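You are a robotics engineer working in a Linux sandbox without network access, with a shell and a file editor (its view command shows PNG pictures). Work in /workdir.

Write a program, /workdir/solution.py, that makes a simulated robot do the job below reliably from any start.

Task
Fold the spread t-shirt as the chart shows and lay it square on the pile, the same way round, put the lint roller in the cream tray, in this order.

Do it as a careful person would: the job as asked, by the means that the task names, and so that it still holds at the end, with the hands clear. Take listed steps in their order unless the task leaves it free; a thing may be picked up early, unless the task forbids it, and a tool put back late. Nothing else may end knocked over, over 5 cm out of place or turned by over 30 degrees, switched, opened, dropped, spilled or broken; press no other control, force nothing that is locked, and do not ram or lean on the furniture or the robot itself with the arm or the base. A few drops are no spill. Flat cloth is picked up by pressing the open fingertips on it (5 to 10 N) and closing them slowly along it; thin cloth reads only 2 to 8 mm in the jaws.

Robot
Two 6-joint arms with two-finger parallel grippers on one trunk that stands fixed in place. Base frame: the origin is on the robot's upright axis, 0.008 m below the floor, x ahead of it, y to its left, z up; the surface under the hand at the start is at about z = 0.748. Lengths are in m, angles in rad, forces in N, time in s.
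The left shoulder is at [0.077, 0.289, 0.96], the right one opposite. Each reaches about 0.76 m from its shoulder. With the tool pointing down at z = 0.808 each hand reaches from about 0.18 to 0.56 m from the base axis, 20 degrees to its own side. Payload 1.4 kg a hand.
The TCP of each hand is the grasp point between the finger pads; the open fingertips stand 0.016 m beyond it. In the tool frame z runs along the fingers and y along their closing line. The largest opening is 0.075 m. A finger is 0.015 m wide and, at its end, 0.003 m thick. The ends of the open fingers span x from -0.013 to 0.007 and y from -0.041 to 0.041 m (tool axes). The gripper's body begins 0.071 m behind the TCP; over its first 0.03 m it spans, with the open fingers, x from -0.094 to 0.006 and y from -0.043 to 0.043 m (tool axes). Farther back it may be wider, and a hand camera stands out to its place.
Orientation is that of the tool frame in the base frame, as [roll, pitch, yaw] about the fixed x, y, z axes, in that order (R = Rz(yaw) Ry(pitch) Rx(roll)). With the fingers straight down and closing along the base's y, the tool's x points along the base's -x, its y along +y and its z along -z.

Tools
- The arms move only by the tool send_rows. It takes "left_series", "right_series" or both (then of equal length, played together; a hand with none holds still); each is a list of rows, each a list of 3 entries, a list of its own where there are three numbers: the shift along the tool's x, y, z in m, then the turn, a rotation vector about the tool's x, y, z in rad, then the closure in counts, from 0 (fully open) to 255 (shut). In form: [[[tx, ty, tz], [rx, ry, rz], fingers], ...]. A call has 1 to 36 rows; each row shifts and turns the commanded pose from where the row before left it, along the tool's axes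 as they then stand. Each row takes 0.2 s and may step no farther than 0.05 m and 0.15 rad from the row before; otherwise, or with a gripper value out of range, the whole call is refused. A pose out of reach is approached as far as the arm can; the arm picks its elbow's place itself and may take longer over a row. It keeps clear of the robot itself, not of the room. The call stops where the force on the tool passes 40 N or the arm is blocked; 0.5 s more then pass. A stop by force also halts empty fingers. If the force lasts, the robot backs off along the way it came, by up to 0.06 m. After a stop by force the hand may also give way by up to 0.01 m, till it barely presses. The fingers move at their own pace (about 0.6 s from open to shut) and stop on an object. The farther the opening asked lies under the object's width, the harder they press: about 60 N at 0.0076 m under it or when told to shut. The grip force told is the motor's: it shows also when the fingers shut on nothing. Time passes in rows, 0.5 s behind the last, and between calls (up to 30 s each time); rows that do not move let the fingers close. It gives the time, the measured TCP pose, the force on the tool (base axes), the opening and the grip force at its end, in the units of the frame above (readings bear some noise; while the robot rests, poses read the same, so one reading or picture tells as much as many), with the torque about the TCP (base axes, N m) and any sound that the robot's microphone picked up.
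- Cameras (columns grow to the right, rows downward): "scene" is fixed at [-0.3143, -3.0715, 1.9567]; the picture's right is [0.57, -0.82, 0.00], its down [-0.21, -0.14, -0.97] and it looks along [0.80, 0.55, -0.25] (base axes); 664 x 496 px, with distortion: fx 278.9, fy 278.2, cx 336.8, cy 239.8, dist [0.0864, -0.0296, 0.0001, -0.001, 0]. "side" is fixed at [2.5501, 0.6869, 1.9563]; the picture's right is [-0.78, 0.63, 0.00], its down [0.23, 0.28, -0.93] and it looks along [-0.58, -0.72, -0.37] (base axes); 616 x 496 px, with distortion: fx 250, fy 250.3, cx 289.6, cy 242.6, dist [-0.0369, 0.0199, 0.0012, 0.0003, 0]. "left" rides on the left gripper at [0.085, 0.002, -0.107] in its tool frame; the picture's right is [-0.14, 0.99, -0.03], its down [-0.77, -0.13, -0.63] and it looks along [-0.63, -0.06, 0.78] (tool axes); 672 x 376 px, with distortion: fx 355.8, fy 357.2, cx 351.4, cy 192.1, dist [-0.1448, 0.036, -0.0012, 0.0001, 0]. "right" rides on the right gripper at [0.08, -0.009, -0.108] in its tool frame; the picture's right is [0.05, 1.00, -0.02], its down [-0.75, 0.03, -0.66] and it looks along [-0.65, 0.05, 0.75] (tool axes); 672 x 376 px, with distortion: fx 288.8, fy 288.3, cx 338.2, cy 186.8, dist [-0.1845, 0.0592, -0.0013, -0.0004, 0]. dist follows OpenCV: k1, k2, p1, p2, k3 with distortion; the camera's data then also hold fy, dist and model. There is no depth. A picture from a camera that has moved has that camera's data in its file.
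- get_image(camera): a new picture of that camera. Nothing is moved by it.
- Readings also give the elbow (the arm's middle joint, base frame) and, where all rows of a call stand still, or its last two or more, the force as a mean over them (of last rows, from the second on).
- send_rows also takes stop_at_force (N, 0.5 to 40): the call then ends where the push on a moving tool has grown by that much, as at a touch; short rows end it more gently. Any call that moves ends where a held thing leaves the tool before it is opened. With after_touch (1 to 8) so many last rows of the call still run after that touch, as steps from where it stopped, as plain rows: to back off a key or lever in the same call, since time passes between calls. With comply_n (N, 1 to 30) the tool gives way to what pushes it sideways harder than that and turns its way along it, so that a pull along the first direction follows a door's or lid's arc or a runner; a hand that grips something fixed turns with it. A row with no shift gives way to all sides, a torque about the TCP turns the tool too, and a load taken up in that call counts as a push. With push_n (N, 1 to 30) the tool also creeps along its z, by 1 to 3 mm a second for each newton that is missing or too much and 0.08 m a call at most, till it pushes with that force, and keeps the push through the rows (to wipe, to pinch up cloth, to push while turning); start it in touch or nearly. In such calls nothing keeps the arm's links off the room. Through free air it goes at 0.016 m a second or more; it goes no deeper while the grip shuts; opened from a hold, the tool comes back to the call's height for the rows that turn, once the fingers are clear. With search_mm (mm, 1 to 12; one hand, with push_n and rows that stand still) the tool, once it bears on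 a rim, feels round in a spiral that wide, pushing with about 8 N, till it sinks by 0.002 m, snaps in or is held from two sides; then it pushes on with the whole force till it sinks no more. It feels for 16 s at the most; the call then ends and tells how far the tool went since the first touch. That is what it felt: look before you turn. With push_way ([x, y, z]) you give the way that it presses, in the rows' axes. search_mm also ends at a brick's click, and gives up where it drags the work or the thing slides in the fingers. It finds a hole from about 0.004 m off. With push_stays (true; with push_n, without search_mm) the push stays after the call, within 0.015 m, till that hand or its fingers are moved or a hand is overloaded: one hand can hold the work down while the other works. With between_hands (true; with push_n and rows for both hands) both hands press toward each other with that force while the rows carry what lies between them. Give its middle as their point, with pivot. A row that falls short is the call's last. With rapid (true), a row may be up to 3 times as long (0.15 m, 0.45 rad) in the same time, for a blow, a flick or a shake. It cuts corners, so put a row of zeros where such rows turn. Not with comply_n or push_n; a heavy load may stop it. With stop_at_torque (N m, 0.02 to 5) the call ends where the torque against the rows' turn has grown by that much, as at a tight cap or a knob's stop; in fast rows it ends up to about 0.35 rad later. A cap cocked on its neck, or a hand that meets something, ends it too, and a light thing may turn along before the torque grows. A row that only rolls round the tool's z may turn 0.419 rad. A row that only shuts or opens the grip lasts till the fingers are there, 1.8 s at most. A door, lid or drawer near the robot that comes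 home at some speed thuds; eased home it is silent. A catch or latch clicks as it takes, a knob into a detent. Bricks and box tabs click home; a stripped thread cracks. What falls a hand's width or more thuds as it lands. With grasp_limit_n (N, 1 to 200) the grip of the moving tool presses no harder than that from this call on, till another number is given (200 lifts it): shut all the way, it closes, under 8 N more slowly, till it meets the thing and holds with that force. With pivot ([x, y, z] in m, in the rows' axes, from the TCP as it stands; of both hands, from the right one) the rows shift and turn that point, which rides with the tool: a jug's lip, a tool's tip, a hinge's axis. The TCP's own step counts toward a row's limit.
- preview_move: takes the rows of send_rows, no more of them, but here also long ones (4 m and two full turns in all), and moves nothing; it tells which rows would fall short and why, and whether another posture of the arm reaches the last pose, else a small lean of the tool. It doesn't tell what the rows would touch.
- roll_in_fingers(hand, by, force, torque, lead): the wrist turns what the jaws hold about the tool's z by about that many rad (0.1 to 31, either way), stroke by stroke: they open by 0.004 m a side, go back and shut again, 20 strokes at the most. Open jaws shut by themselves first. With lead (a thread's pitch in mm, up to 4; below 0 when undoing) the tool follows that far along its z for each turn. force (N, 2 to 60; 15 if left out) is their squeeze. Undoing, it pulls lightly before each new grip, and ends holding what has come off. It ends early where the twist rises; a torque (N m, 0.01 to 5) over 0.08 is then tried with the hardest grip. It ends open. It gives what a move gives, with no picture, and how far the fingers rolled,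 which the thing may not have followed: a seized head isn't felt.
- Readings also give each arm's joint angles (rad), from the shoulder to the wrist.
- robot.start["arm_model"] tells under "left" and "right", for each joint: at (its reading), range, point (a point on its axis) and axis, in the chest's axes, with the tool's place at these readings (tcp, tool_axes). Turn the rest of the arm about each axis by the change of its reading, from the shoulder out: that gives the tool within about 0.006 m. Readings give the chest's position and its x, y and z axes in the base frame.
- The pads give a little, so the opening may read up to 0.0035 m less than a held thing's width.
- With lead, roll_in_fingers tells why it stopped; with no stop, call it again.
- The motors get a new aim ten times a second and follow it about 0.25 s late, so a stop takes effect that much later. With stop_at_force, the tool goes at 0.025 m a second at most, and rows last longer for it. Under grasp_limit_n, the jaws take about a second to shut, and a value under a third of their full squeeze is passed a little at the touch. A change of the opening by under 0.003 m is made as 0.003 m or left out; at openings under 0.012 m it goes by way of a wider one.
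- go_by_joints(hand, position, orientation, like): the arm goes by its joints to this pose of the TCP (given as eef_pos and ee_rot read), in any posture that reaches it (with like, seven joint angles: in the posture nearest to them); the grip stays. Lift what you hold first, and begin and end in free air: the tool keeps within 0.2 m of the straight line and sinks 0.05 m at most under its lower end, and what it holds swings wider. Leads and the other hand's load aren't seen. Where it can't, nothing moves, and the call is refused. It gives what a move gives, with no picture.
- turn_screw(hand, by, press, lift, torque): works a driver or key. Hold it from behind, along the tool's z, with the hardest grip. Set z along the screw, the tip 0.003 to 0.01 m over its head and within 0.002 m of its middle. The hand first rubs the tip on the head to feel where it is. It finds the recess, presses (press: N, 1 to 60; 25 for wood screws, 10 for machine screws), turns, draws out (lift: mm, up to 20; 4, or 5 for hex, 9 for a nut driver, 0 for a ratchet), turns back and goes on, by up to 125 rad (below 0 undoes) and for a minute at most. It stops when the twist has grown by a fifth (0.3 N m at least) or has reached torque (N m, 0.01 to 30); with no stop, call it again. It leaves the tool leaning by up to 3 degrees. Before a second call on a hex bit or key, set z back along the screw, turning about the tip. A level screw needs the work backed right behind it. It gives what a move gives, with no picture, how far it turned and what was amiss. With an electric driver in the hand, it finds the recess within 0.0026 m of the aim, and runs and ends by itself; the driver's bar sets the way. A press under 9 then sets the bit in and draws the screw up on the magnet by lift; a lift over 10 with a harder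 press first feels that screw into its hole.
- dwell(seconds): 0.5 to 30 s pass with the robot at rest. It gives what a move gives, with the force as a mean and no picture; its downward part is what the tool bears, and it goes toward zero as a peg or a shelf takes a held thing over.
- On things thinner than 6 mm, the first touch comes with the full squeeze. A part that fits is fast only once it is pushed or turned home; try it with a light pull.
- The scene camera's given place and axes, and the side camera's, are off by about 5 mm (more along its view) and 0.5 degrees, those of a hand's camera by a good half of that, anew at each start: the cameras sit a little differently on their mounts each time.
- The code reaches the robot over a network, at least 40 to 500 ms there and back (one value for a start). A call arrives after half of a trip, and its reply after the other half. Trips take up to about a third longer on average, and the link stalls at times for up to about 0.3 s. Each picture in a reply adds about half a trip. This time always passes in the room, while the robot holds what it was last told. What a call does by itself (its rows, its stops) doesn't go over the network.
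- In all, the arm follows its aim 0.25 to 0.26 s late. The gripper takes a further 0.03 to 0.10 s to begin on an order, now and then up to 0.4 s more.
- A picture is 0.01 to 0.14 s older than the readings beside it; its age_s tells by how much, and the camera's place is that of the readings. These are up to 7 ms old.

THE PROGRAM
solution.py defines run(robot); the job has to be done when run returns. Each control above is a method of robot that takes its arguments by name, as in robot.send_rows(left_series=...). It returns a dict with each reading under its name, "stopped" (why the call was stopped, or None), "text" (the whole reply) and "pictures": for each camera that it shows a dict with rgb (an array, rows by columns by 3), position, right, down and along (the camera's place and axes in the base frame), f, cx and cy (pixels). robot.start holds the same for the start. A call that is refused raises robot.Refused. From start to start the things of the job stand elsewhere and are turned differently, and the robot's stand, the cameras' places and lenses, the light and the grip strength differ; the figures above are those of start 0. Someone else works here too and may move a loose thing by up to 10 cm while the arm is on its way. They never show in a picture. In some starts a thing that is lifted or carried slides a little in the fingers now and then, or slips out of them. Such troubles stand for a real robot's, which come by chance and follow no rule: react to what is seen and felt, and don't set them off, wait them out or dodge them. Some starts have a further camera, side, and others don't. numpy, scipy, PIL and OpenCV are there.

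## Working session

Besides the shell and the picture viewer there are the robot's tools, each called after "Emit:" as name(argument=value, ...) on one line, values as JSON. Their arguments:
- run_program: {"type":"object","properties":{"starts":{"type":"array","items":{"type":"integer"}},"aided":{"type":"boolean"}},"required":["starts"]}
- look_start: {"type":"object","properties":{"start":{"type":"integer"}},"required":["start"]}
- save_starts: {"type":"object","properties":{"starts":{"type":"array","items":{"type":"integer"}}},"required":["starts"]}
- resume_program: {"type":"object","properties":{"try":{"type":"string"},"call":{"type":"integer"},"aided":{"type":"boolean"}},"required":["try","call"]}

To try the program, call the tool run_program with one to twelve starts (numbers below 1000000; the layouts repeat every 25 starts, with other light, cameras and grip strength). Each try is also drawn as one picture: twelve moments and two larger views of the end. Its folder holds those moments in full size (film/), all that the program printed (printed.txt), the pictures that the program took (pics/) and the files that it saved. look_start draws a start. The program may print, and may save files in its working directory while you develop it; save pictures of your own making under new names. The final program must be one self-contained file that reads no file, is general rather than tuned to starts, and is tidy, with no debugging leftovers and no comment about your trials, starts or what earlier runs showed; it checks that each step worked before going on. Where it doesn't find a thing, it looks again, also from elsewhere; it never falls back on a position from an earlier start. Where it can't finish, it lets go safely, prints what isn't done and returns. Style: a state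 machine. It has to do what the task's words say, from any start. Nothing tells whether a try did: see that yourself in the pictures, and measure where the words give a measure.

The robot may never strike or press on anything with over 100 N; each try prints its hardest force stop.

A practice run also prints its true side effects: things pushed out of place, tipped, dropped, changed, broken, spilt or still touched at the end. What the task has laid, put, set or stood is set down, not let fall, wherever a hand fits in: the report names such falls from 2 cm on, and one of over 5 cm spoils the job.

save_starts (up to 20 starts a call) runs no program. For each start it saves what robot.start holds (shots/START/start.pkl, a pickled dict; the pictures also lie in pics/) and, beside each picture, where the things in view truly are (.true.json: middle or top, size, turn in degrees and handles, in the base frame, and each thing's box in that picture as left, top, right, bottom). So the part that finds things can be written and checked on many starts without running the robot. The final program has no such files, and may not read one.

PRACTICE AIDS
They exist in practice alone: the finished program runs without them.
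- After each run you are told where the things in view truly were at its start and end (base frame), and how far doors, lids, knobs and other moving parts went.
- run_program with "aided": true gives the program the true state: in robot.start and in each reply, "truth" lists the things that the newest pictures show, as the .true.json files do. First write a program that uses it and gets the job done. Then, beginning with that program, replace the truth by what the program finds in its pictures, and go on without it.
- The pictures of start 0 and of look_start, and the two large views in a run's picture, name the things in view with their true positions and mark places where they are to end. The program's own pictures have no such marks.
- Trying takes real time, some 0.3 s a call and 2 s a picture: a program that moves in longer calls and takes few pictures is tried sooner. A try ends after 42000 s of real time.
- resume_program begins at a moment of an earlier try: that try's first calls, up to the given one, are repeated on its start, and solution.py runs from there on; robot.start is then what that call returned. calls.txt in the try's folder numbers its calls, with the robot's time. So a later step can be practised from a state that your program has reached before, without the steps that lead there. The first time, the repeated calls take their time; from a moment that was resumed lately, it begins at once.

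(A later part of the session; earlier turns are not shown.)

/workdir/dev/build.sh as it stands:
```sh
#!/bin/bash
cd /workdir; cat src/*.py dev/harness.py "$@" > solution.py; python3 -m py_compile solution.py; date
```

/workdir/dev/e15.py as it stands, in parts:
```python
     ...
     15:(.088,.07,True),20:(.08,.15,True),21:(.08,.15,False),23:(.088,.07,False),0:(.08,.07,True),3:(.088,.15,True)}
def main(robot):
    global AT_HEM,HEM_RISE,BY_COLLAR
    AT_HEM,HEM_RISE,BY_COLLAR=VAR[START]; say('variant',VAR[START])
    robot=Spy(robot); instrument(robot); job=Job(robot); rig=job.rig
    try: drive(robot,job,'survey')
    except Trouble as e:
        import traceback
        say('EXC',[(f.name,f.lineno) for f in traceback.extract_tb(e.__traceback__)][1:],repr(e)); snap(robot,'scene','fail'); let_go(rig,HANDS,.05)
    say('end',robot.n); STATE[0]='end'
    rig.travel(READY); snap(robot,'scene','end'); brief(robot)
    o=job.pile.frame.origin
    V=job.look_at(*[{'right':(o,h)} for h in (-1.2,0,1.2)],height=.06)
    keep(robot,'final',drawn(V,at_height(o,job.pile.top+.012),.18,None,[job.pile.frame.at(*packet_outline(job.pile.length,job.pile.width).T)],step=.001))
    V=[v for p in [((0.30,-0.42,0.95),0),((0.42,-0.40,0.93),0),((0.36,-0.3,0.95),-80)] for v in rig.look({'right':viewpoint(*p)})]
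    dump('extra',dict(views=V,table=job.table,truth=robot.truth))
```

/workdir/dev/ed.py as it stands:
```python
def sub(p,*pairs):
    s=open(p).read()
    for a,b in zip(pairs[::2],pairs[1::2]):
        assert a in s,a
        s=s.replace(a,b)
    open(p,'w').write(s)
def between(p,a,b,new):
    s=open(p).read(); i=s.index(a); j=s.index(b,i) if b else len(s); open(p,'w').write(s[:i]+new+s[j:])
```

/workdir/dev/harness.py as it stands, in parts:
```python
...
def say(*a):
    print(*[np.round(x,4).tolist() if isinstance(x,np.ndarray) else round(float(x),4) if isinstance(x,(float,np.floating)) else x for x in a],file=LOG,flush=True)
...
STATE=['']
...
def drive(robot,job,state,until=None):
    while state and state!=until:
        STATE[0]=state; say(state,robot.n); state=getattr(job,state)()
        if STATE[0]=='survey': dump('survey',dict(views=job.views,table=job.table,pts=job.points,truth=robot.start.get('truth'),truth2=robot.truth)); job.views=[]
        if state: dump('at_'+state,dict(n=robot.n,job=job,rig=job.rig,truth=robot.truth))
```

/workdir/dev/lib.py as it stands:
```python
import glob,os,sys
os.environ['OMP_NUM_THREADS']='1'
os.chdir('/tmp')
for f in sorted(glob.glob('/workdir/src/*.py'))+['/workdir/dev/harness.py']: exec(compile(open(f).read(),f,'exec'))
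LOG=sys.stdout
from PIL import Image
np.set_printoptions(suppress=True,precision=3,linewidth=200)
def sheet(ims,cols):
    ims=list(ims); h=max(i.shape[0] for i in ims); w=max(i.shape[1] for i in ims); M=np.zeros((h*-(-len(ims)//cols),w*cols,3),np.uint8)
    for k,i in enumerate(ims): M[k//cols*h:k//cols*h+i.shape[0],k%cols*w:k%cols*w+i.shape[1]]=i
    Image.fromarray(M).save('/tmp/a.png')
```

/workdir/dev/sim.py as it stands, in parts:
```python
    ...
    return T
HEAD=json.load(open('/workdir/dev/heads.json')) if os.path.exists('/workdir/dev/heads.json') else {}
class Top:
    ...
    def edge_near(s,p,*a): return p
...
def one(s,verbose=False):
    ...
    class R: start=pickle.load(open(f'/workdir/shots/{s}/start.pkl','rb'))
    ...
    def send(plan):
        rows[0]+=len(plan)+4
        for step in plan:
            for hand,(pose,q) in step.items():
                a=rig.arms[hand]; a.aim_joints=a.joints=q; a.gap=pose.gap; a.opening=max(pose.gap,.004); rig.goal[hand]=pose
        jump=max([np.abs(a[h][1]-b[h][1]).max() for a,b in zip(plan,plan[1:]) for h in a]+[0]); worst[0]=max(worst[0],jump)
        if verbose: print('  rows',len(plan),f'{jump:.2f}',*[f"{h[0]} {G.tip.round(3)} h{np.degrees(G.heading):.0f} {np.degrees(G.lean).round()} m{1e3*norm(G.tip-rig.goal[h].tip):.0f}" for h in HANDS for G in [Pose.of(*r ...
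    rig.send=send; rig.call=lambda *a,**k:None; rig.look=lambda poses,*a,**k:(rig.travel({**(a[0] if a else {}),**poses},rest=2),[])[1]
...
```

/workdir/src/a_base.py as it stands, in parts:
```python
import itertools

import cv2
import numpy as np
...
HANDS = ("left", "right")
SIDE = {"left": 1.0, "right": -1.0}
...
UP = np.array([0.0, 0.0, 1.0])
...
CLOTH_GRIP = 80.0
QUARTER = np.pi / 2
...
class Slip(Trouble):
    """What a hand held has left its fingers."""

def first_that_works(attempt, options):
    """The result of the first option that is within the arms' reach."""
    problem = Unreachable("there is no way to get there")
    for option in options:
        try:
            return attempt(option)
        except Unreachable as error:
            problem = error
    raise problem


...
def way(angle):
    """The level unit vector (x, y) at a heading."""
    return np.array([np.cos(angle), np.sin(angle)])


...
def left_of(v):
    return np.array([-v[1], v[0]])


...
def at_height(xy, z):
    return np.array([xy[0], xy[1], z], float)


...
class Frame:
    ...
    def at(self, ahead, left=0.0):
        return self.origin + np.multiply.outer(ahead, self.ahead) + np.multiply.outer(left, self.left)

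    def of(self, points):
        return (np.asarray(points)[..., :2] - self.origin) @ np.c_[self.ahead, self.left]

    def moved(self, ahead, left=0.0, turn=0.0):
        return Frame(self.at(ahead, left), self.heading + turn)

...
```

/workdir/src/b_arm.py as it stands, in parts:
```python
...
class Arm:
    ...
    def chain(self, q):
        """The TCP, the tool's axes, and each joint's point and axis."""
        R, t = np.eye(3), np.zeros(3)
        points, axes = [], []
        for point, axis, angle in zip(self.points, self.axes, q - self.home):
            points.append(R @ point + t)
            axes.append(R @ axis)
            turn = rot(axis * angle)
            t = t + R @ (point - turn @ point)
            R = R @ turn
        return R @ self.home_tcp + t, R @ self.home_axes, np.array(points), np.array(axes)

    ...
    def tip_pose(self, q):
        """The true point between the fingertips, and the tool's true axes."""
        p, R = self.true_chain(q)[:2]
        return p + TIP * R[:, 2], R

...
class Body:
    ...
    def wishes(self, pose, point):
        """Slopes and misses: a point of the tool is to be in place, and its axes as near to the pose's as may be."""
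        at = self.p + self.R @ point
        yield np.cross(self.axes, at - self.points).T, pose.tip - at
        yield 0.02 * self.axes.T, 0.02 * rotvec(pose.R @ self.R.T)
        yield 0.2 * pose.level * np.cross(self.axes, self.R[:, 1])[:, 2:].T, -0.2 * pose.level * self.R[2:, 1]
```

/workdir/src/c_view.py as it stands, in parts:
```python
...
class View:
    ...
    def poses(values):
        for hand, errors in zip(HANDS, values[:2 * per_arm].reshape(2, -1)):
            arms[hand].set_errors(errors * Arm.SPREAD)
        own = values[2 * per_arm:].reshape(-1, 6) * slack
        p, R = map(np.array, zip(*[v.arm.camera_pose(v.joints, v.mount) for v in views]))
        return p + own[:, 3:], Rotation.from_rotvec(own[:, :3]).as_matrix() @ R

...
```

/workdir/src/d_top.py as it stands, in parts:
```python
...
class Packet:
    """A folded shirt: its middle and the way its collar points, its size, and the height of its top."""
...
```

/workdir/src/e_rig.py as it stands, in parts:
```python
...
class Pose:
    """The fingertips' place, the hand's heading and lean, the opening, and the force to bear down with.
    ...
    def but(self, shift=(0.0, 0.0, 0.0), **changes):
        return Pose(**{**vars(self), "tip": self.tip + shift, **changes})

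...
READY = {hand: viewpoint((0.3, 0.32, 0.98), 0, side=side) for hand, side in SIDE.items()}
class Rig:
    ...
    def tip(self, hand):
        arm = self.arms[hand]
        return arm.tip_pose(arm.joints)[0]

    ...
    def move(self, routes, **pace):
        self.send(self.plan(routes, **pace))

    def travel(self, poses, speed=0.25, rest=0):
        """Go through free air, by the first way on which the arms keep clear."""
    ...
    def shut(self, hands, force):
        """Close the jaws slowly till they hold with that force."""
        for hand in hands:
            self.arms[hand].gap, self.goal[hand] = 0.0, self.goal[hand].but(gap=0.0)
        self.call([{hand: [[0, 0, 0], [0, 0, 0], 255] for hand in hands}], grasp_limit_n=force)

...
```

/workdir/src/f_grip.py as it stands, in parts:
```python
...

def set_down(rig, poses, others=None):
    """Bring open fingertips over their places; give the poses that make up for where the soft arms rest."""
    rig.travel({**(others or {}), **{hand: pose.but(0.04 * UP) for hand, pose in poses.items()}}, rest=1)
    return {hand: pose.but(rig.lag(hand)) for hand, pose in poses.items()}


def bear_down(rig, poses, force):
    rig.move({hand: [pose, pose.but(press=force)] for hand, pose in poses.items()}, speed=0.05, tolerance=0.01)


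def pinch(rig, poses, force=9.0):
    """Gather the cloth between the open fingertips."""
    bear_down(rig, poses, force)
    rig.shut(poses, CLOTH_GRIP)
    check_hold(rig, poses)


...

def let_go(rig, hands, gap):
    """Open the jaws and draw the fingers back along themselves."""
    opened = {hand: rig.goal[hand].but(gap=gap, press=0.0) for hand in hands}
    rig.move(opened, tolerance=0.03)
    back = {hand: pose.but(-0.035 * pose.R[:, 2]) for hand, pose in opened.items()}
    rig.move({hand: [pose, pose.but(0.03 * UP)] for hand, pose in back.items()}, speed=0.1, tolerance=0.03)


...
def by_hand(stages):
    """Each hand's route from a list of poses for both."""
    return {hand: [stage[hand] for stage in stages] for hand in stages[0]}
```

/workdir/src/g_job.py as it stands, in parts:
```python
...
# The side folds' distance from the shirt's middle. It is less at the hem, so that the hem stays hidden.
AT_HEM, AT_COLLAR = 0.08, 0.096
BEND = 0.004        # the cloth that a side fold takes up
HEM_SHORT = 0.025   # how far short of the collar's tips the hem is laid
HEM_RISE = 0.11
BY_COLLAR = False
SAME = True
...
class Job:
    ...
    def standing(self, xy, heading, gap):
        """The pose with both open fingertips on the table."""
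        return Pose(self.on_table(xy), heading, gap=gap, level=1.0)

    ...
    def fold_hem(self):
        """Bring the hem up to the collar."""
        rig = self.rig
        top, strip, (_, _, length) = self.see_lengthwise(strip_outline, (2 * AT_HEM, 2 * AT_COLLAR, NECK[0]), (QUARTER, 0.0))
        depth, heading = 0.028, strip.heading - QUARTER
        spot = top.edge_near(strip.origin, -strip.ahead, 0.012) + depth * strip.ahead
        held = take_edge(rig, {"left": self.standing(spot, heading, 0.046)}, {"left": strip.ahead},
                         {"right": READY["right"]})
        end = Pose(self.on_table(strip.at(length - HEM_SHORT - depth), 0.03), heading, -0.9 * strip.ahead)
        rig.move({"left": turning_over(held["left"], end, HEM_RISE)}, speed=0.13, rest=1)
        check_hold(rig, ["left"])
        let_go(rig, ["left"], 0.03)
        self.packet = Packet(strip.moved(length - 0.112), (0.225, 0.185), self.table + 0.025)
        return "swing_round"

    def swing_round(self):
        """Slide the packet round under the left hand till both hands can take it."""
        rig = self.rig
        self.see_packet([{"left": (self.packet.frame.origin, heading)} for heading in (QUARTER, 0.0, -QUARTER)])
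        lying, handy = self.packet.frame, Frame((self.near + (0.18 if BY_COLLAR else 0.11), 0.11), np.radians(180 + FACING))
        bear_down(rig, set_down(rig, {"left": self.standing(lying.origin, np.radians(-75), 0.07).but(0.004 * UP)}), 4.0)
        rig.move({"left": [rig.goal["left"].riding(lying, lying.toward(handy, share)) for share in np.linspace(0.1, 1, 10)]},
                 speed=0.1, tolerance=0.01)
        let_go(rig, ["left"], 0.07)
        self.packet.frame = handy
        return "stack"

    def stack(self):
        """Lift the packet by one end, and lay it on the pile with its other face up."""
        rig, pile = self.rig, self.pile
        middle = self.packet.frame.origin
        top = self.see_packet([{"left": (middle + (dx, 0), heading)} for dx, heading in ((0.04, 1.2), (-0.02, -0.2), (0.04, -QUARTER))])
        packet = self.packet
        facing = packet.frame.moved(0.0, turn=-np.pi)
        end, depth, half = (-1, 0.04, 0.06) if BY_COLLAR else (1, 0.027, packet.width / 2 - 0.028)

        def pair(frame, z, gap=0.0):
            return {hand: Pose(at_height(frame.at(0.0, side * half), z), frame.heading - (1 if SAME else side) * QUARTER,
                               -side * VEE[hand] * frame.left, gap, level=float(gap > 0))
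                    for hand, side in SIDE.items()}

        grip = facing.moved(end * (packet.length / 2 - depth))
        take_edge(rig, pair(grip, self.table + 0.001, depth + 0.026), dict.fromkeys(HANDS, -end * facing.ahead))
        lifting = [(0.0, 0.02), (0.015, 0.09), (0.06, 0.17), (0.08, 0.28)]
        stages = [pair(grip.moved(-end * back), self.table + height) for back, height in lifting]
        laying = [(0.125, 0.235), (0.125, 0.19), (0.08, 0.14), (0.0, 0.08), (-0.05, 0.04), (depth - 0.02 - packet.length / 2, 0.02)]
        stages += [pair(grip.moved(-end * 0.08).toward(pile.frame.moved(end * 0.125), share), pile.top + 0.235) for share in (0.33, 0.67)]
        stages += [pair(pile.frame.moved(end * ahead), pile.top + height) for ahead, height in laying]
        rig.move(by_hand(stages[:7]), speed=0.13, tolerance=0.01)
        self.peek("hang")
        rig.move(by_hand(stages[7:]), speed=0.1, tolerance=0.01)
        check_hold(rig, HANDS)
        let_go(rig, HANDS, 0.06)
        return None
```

```bash
cd /workdir && cp -r src old/src3 && cat > /tmp/p.py <<'EOF'
import sys; sys.path.insert(0,'/workdir/dev')
from ed import *
sub('src/b_arm.py','''        yield 0.2 * pose.level * np.cross(self.axes, self.R[:, 1])[:, 2:].T, -0.2 * pose.level * self.R[2:, 1]''',
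'''        yield 0.2 * pose.level * np.cross(self.axes, self.R[:, 1])[:, 2:].T, 0.2 * pose.level * (pose.R - self.R)[2:, 1]''')
sub('src/a_base.py','import itertools\n\n','','''def first_that_works''','''class Missed(Trouble):
    """A grip that has caught too little; the thing still lies where it was."""


def first_that_works''')
between('src/f_grip.py','def pinch(','def let_go','''def grip(rig, hands, least):
    rig.shut(hands, CLOTH_GRIP)
    for hand in hands:
        if rig.arms[hand].opening < least:
            raise Missed(f"the {hand} hand has caught too little of the cloth")


def pinch(rig, poses, force=9.0):
    """Gather the cloth between the open fingertips."""
    bear_down(rig, poses, force)
    grip(rig, poses, THINNEST)


def take_edge(rig, poses, inward, step=0.0, least=THINNEST):
    """Scoop an edge up against the finger that stands on it at each pose's tip, `step` higher than the other one.

    Gives the poses in which the edge is held.
    """
    def astride(hand, pose, gap):
        closing = left_of(way(pose.heading))
        closing *= np.sign(closing @ inward[hand])
        return pose.but(at_height(-closing * gap / 2, step / 2), gap=gap, lean=pose.lean + closing * step / gap)

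    wide = {hand: astride(hand, pose, pose.gap) for hand, pose in poses.items()}
    down = set_down(rig, wide)
    bear_down(rig, down, 9.0)
    rig.move({hand: astride(hand, pose, HALF_SHUT).but(down[hand].tip - wide[hand].tip, press=9.0)
              for hand, pose in poses.items()}, jaws=0.05, tolerance=0.01)
    grip(rig, poses, least)
    return {hand: pose.but(tip=at_height(rig.tip(hand), pose.tip[2]), gap=0.0) for hand, pose in poses.items()}


def check_hold(rig, hands):
    for hand in hands:
        if rig.arms[hand].opening < 0.001:
            raise Slip(f"the cloth has left the {hand} hand")


''')
sub('src/f_grip.py','''tool's axes

''','''tool's axes
THINNEST = 0.0013   # the least opening at which the jaws have a safe hold of cloth
HALF_SHUT = 0.031

''','def set_down(rig, poses, others=None):','def set_down(rig, poses):','{**(others or {}), **{hand: pose.but(0.04 * UP) for hand, pose in poses.items()}}','{hand: pose.but(0.04 * UP) for hand, pose in poses.items()}')
between('src/g_job.py','        depth, heading = 0.028, strip','    def swing_round','''        depth, half, back = 0.028, width / 2 - 0.03, HEM_BACK
        spots = {hand: top.edge_near(strip.at(0.0, -side * half), -strip.ahead, 0.012) + depth * strip.ahead
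                 for hand, side in SIDE.items()}
        headings = {hand: strip.heading - QUARTER + np.radians(HEM_TURN[hand]) for hand in HANDS}
        held = take_edge(rig, {hand: self.standing(spots[hand], headings[hand], 0.052).but(lean=-side * 0.43 * way(headings[hand]))
                               for hand, side in SIDE.items()}, dict.fromkeys(HANDS, strip.ahead), 0.001)
        reach = length - HEM_SHORT - 2 * depth - back

        def carried(ahead, height, swing=0.0):
            return {hand: pose.but(at_height(ahead * strip.ahead, height), level=0.0,
                                   lean=pose.lean + swing * HEM_SWING[hand] * strip.ahead) for hand, pose in held.items()}

        stages = [carried(0.0, 0.015), carried(-0.01, 0.07), carried(0.036 - back, 0.1)]
        stages += [carried(reach - 0.18 - 0.18 * np.cos(a), 0.025 + 0.12 * np.sin(a), a / np.pi) for a in np.linspace(0.9, np.pi, 8)]
        rig.move(by_hand(stages), speed=0.13, rest=1, tolerance=0.01)
        check_hold(rig, HANDS)
        let_go(rig, HANDS, 0.03)
        self.packet = Packet(strip.moved(length - back - 0.112), (0.225, 0.185), self.table + 0.025)
        rig.travel({"right": READY["right"]})
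        return "swing_round"

''')
sub('src/g_job.py','(_, _, length) = self.see_lengthwise','(width, _, length) = self.see_lengthwise','HEM_RISE = 0.11\n','HEM_BACK = 0.12\nHEM_TURN = {"left": 30, "right": -25}\nHEM_SWING = {"left": -0.3, "right": 0.7}\nSTEP = 0.004\nLEAST = 0.003\n',
 'AT_HEM, AT_COLLAR = 0.08, 0.096','AT_HEM, AT_COLLAR = 0.088, 0.097',
 '(-1, 0.04, 0.06) if BY_COLLAR else (1, 0.027,','(-1, 0.056, 0.06) if BY_COLLAR else (1, 0.048,',
 'pair(grip, self.table + 0.001, depth + 0.026), dict.fromkeys(HANDS, -end * facing.ahead))','pair(grip, self.table, 0.074), dict.fromkeys(HANDS, -end * facing.ahead), STEP, LEAST)',
 '[(0.125, 0.235), (0.125, 0.19), (0.08, 0.14), (0.0, 0.08), (-0.05, 0.04), (depth - 0.02 - packet.length / 2, 0.02)]','[(0.125, 0.225), (0.125, 0.18), (0.085, 0.13), (0.02, 0.075), (-0.025, 0.04), (depth - 0.004 - packet.length / 2, 0.02)]',
 'pile.top + 0.235) for','pile.top + 0.225) for')
EOF
python3 /tmp/p.py; cd dev; python3 sim.py 12 | sed -n '/fold_far/,/swing/p'; python3 sim.py 12 'HEM_TURN={"left":30,"right":27}' 'HEM_SWING={"left":-.3,"right":.3}' | sed -n '/fold_hem/,/swing/p'
```

```text
fold_far_side
  rows 10 0.19 l [0.32  0.364 0.973] h-0 [-7.  1.] m0 r [0.308 0.029 0.967] h-0 [-4.  7.] m0
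  rows 9 0.23 l [0.393 0.312 0.978] h90 [  0. -11.] m0 r [ 0.366 -0.031  0.966] h90 [ 7. -3.] m0
  rows 8 0.33 l [0.59  0.329 0.784] h58 [ 7. 11.] m1 r [0.515 0.034 0.784] h83 [ 3. 23.] m1
  rows 7 0.02 l [0.59  0.329 0.744] h59 [ 6. 10.] m1 r [0.515 0.035 0.744] h84 [ 3. 22.] m1
  rows 2 0.01 l [0.584 0.332 0.744] h60 [5. 8.] m0 r [0.508 0.035 0.744] h85 [ 2. 21.] m1
  rows 24 0.28 l [0.332 0.345 0.764] h100 [39.  7.] m0 r [0.397 0.037 0.764] h90 [46. -0.] m0
  rows 2 0.00 l [0.332 0.345 0.764] h100 [39.  7.] m0 r [0.397 0.037 0.764] h90 [46. -0.] m0
  rows 4 0.21 l [0.308 0.34  0.819] h99 [38.  5.] m0 r [0.372 0.037 0.818] h90 [46.  0.] m0
fold_hem
  rows 8 0.43 l [0.393 0.312 0.978] h90 [  0. -11.] m0 r [ 0.366 -0.031  0.966] h90 [ 7. -3.] m0
  rows 9 0.22 l [0.32  0.364 0.973] h-0 [-7.  1.] m0 r [0.308 0.029 0.967] h-0 [-4.  7.] m0
  rows 11 0.21 l [0.424 0.023 0.784] h36 [-21. -14.] m0 r [0.285 0.021 0.784] h-39 [10. -7.] m1
  rows 7 0.21 l [0.424 0.023 0.744] h32 [-20. -11.] m0 r [0.284 0.021 0.745] h-25 [23. -9.] m0
  rows 3 0.01 l [0.419 0.032 0.745] h31 [-22. -11.] m0 r [0.288 0.031 0.744] h-25 [23. -9.] m0
12 near 0.265 pile [ 0.41 -0.21] 14 t 82 jump 0.43 cpu 2 fold_hem [165] the arms can't get to [[0.42, -0.04, 0.85], [0.29, -0.04, 0.85]]
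fold_hem
  rows 8 0.43 l [0.393 0.312 0.978] h90 [  0. -11.] m0 r [ 0.366 -0.031  0.966] h90 [ 7. -3.] m0
  rows 9 0.22 l [0.32  0.364 0.973] h-0 [-7.  1.] m0 r [0.308 0.029 0.967] h-0 [-4.  7.] m0
  rows 11 0.24 l [0.424 0.023 0.785] h37 [-22. -15.] m0 r [0.307 0.022 0.784] h33 [19. 13.] m0
  rows 7 0.11 l [0.424 0.023 0.745] h33 [-21. -12.] m0 r [0.307 0.022 0.744] h27 [23. 13.] m0
  rows 3 0.02 l [0.419 0.032 0.745] h31 [-22. -11.] m0 r [0.302 0.031 0.744] h27 [22. 13.] m0
  rows 31 0.37 l [0.419 0.268 0.769] h30 [-21. -30.] m0 r [0.302 0.267 0.769] h27 [22. 28.] m0
  rows 2 0.00 l [0.419 0.268 0.769] h30 [-21. -30.] m0 r [0.302 0.267 0.769] h27 [22. 28.] m0
  rows 4 0.23 l [0.431 0.284 0.827] h31 [-16. -29.] m0 r [0.29  0.251 0.827] h36 [29. 45.] m1
  rows 13 0.24 r [ 0.3  -0.32  0.98] h-0 [ 0. -0.] m0
swing_round
```

```bash
cd /workdir && sed -i 's/HEM_TURN = {"left": 30, "right": -25}/HEM_TURN = {"left": 28, "right": 28}/; s/HEM_SWING = {"left": -0.3, "right": 0.7}/HEM_SWING = {"left": -0.2, "right": 0.2}/' src/g_job.py && python3 - <<'EOF'
import sys; sys.path.insert(0,'/workdir/dev')
from ed import *
sub('/workdir/dev/sim.py',"rig.goal[hand]=pose\n","""rig.goal[hand]=pose
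            if verbose and os.environ.get('ROWS') and len(plan)>20: print('      ',*[f"{h[0]} {G.tip.round(3)} h{np.degrees(G.heading):.0f} {np.degrees(G.lean).round()}" for h in step for G in [Pose.of(*rig.arms[h].tip_pose(rig.arms[h].joints),0)]])
""","max(pose.gap,.004)","max(pose.gap,.006)")
EOF
cd dev; ROWS=1 python3 sim.py 12 | sed -n '/fold_hem/,/swing/p' | awk 'NR%2==0' | tail -19; python3 sim.py; python3 sim.py BY_COLLAR=True
```

```text
  rows 3 0.02 l [0.418 0.031 0.745] h31 [-22. -11.] m0 r [0.302 0.031 0.744] h28 [23. 14.] m0
       l [0.418 0.031 0.754] h30 [-22. -12.] r [0.302 0.031 0.754] h28 [23. 13.]
       l [0.418 0.028 0.777] h28 [-21. -12.] r [0.302 0.028 0.777] h30 [30. 18.]
       l [0.418 0.021 0.814] h29 [-19. -13.] r [0.303 0.021 0.813] h36 [36. 30.]
       l [ 0.418 -0.015  0.829] h35 [-21. -22.] r [ 0.302 -0.016  0.829] h31 [19. 11.]
       l [ 0.418 -0.052  0.844] h36 [-18. -25.] r [ 0.302 -0.053  0.844] h28 [23. 12.]
       l [ 0.418 -0.024  0.863] h31 [-18. -22.] r [ 0.302 -0.025  0.863] h27 [24. 16.]
       l [0.418 0.009 0.875] h31 [-18. -22.] r [0.302 0.009 0.875] h27 [24. 17.]
       l [0.418 0.044 0.884] h30 [-18. -21.] r [0.302 0.044 0.884] h27 [24. 18.]
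       l [0.418 0.082 0.889] h30 [-18. -21.] r [0.302 0.082 0.889] h28 [24. 18.]
       l [0.418 0.12  0.886] h30 [-18. -21.] r [0.302 0.12  0.886] h28 [23. 19.]
       l [0.418 0.156 0.878] h29 [-18. -21.] r [0.302 0.156 0.878] h28 [23. 21.]
       l [0.418 0.191 0.867] h30 [-18. -21.] r [0.302 0.19  0.867] h28 [22. 24.]
       l [0.418 0.232 0.841] h30 [-18. -23.] r [0.302 0.231 0.841] h30 [18. 27.]
       l [0.418 0.258 0.807] h29 [-19. -23.] r [0.302 0.258 0.807] h32 [17. 27.]
       l [0.418 0.267 0.769] h28 [-22. -23.] r [0.302 0.267 0.769] h28 [22. 23.]
  rows 31 0.80 l [0.418 0.267 0.769] h28 [-22. -23.] m0 r [0.302 0.267 0.769] h28 [22. 23.] m0
  rows 4 0.25 l [0.431 0.281 0.829] h29 [-17. -23.] m0 r [0.29  0.254 0.828] h39 [30. 43.] m1
swing_round
0
bad
0 near 0.265 pile [ 0.39 -0.24] -27 t 144 jump 0.43 cpu 3 ok
0
bad
0 near 0.265 pile [ 0.39 -0.24] -27 t 143 jump 0.43 cpu 3 ok
```

```bash
cd /workdir/dev && for t in '35,42' '40,45' '30,45'; do l=${t%,*}; r=${t#*,}; echo $t; ROWS=1 python3 sim.py 12 "HEM_TURN={'left':$l,'right':$r}" | sed -n '/fold_hem/,/swing/p' | sed -n '4,6p;9p;11p;12p;13p;15p;18p;25p;32p;35p;38,40p'; done
```

```text
35,42
  rows 11 0.25 l [0.426 0.024 0.785] h38 [-22. -15.] m0 r [0.312 0.026 0.784] h41 [19. 19.] m0
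  rows 7 0.03 l [0.426 0.024 0.745] h37 [-22. -15.] m0 r [0.312 0.026 0.744] h42 [19. 19.] m0
  rows 3 0.04 l [0.42  0.032 0.745] h35 [-23. -14.] m0 r [0.305 0.033 0.744] h42 [18. 19.] m0
       l [0.42  0.032 0.759] h35 [-22. -14.] r [0.305 0.033 0.759] h42 [20. 17.]
       l [0.42  0.026 0.796] h36 [-22. -15.] r [0.305 0.027 0.796] h42 [20. 17.]
       l [0.42  0.022 0.814] h37 [-21. -16.] r [0.305 0.023 0.814] h42 [21. 17.]
       l [0.42  0.004 0.822] h37 [-20. -17.] r [0.305 0.005 0.821] h42 [21. 17.]
       l [ 0.42  -0.033  0.837] h40 [-19. -20.] r [ 0.305 -0.032  0.836] h42 [22. 17.]
       l [ 0.42  -0.023  0.863] h38 [-19. -23.] r [ 0.305 -0.022  0.863] h42 [21. 21.]
       l [0.42  0.102 0.887] h37 [-19. -23.] r [0.305 0.103 0.887] h42 [20. 23.]
       l [0.42  0.233 0.841] h36 [-18. -24.] r [0.305 0.234 0.841] h42 [18. 28.]
       l [0.42  0.264 0.788] h35 [-20. -25.] r [0.305 0.265 0.788] h42 [18. 27.]
  rows 31 0.10 l [0.42  0.268 0.769] h35 [-20. -26.] m0 r [0.305 0.269 0.769] h42 [18. 28.] m0
  rows 2 0.00 l [0.42  0.268 0.769] h35 [-20. -26.] m0 r [0.305 0.269 0.769] h42 [18. 28.] m0
  rows 4 0.08 l [0.432 0.283 0.828] h36 [-17. -25.] m0 r [0.295 0.253 0.828] h42 [18. 28.] m0
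40,45
  rows 11 0.26 l [0.428 0.025 0.785] h40 [-21. -17.] m0 r [0.313 0.027 0.784] h45 [18. 19.] m0
  rows 7 0.04 l [0.428 0.025 0.745] h40 [-21. -17.] m0 r [0.313 0.027 0.744] h45 [18. 19.] m0
  rows 3 0.03 l [0.421 0.033 0.745] h40 [-22. -16.] m0 r [0.306 0.034 0.744] h45 [17. 19.] m0
       l [0.421 0.033 0.759] h40 [-21. -16.] r [0.306 0.034 0.759] h45 [19. 17.]
       l [0.421 0.026 0.796] h40 [-21. -16.] r [0.306 0.027 0.796] h45 [19. 17.]
       l [0.421 0.023 0.814] h40 [-21. -16.] r [0.306 0.024 0.814] h45 [19. 17.]
       l [0.421 0.005 0.822] h41 [-20. -17.] r [0.306 0.006 0.821] h45 [19. 17.]
       l [ 0.421 -0.032  0.837] h43 [-18. -19.] r [ 0.306 -0.031  0.836] h45 [20. 18.]
       l [ 0.421 -0.023  0.863] h42 [-19. -22.] r [ 0.306 -0.022  0.863] h45 [19. 21.]
       l [0.421 0.103 0.887] h41 [-19. -23.] r [0.306 0.104 0.887] h45 [18. 24.]
       l [0.421 0.233 0.841] h41 [-18. -25.] r [0.306 0.234 0.841] h45 [17. 28.]
       l [0.421 0.265 0.788] h40 [-19. -27.] r [0.306 0.265 0.788] h45 [17. 28.]
  rows 31 0.11 l [0.421 0.269 0.769] h40 [-19. -27.] m0 r [0.306 0.27  0.769] h45 [17. 29.] m0
  rows 2 0.00 l [0.421 0.269 0.769] h40 [-19. -27.] m0 r [0.306 0.27  0.769] h45 [17. 29.] m0
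  rows 4 0.08 l [0.432 0.285 0.828] h41 [-17. -27.] m0 r [0.296 0.253 0.828] h45 [17. 29.] m0
30,45
  rows 11 0.25 l [0.424 0.023 0.785] h37 [-22. -15.] m0 r [0.313 0.027 0.784] h44 [20. 21.] m0
  rows 7 0.04 l [0.424 0.023 0.745] h36 [-22. -15.] m0 r [0.313 0.027 0.744] h44 [20. 21.] m0
  rows 3 0.02 l [0.419 0.032 0.745] h34 [-23. -14.] m0 r [0.306 0.034 0.744] h44 [19. 21.] m0
       l [0.419 0.032 0.759] h32 [-23. -14.] r [0.306 0.034 0.759] h45 [20. 18.]
       l [0.419 0.025 0.796] h33 [-22. -16.] r [0.305 0.027 0.796] h45 [21. 18.]
       l [0.419 0.022 0.814] h33 [-21. -17.] r [0.305 0.024 0.814] h45 [22. 18.]
       l [0.419 0.003 0.822] h34 [-21. -18.] r [0.305 0.005 0.821] h45 [22. 18.]
       l [ 0.419 -0.034  0.837] h36 [-19. -22.] r [ 0.305 -0.032  0.836] h45 [23. 19.]
       l [ 0.419 -0.024  0.863] h34 [-19. -24.] r [ 0.305 -0.022  0.863] h44 [21. 23.]
       l [0.419 0.101 0.887] h33 [-19. -23.] r [0.305 0.103 0.887] h44 [21. 25.]
       l [0.419 0.232 0.841] h31 [-19. -23.] r [0.306 0.234 0.841] h45 [18. 30.]
       l [0.419 0.263 0.788] h30 [-20. -23.] r [0.306 0.265 0.788] h45 [18. 29.]
  rows 31 0.11 l [0.419 0.268 0.769] h30 [-21. -24.] m0 r [0.306 0.27  0.769] h45 [17. 29.] m0
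  rows 2 0.00 l [0.419 0.268 0.769] h30 [-21. -24.] m0 r [0.306 0.27  0.769] h45 [17. 29.] m0
  rows 4 0.08 l [0.431 0.281 0.829] h31 [-17. -23.] m0 r [0.296 0.253 0.828] h45 [17. 29.] m0
```

```bash
cd /workdir && sed -i 's/HEM_TURN = {"left": 28, "right": 28}/HEM_TURN = {"left": 35, "right": 40}/; s/headings\[hand\], 0.052)/headings[hand], 0.058)/; s/depth, half, back = 0.028,/depth, half, back = 0.026,/' src/g_job.py && python3 - <<'EOF'
import sys; sys.path.insert(0,'/workdir/dev')
from ed import *
sub('/workdir/dev/harness.py',"""    while state and state!=until:
        STATE[0]=state; say(state,robot.n); state=getattr(job,state)()
""","""    tries={}
    while state and state!=until:
        STATE[0]=state; say(state,robot.n); tries[state]=tries.get(state,0)+1
        if 'before' in globals(): before(state,tries[state])
        try: state=getattr(job,state)()
        except Missed as e:
            say(' MISSED',e); let_go(job.rig,HANDS,.06)
            if tries[state]>2 or state=='turn_face_down': raise
            if state=='stack': job.rig.travel(READY)
            continue
""")
sub('/workdir/dev/e15.py',"    global AT_HEM,HEM_RISE,BY_COLLAR\n    AT_HEM,HEM_RISE,BY_COLLAR=","    global STEP,BY_COLLAR\n    STEP,BY_COLLAR=")
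between('/workdir/dev/e15.py','VAR=','def main','''VAR={1:(.004,False),5:(.008,False),7:(.004,False),9:(.008,False),21:(.004,False),23:(.008,False),20:(.004,False),
     10:(.004,True),12:(.008,True),15:(.004,True),2:(.008,True),4:(.008,False)}
def before(state,k):
    global LEAST,STEP
    if state=='stack' and k>1: STEP=.012-STEP
    if state=='stack' and k>2: LEAST=.001
''')
EOF
(cd dev; python3 sim.py); dev/build.sh dev/e15.py
```

```text
0
bad
0 near 0.265 pile [ 0.39 -0.24] -27 t 144 jump 0.43 cpu 3 ok
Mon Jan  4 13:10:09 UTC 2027
```

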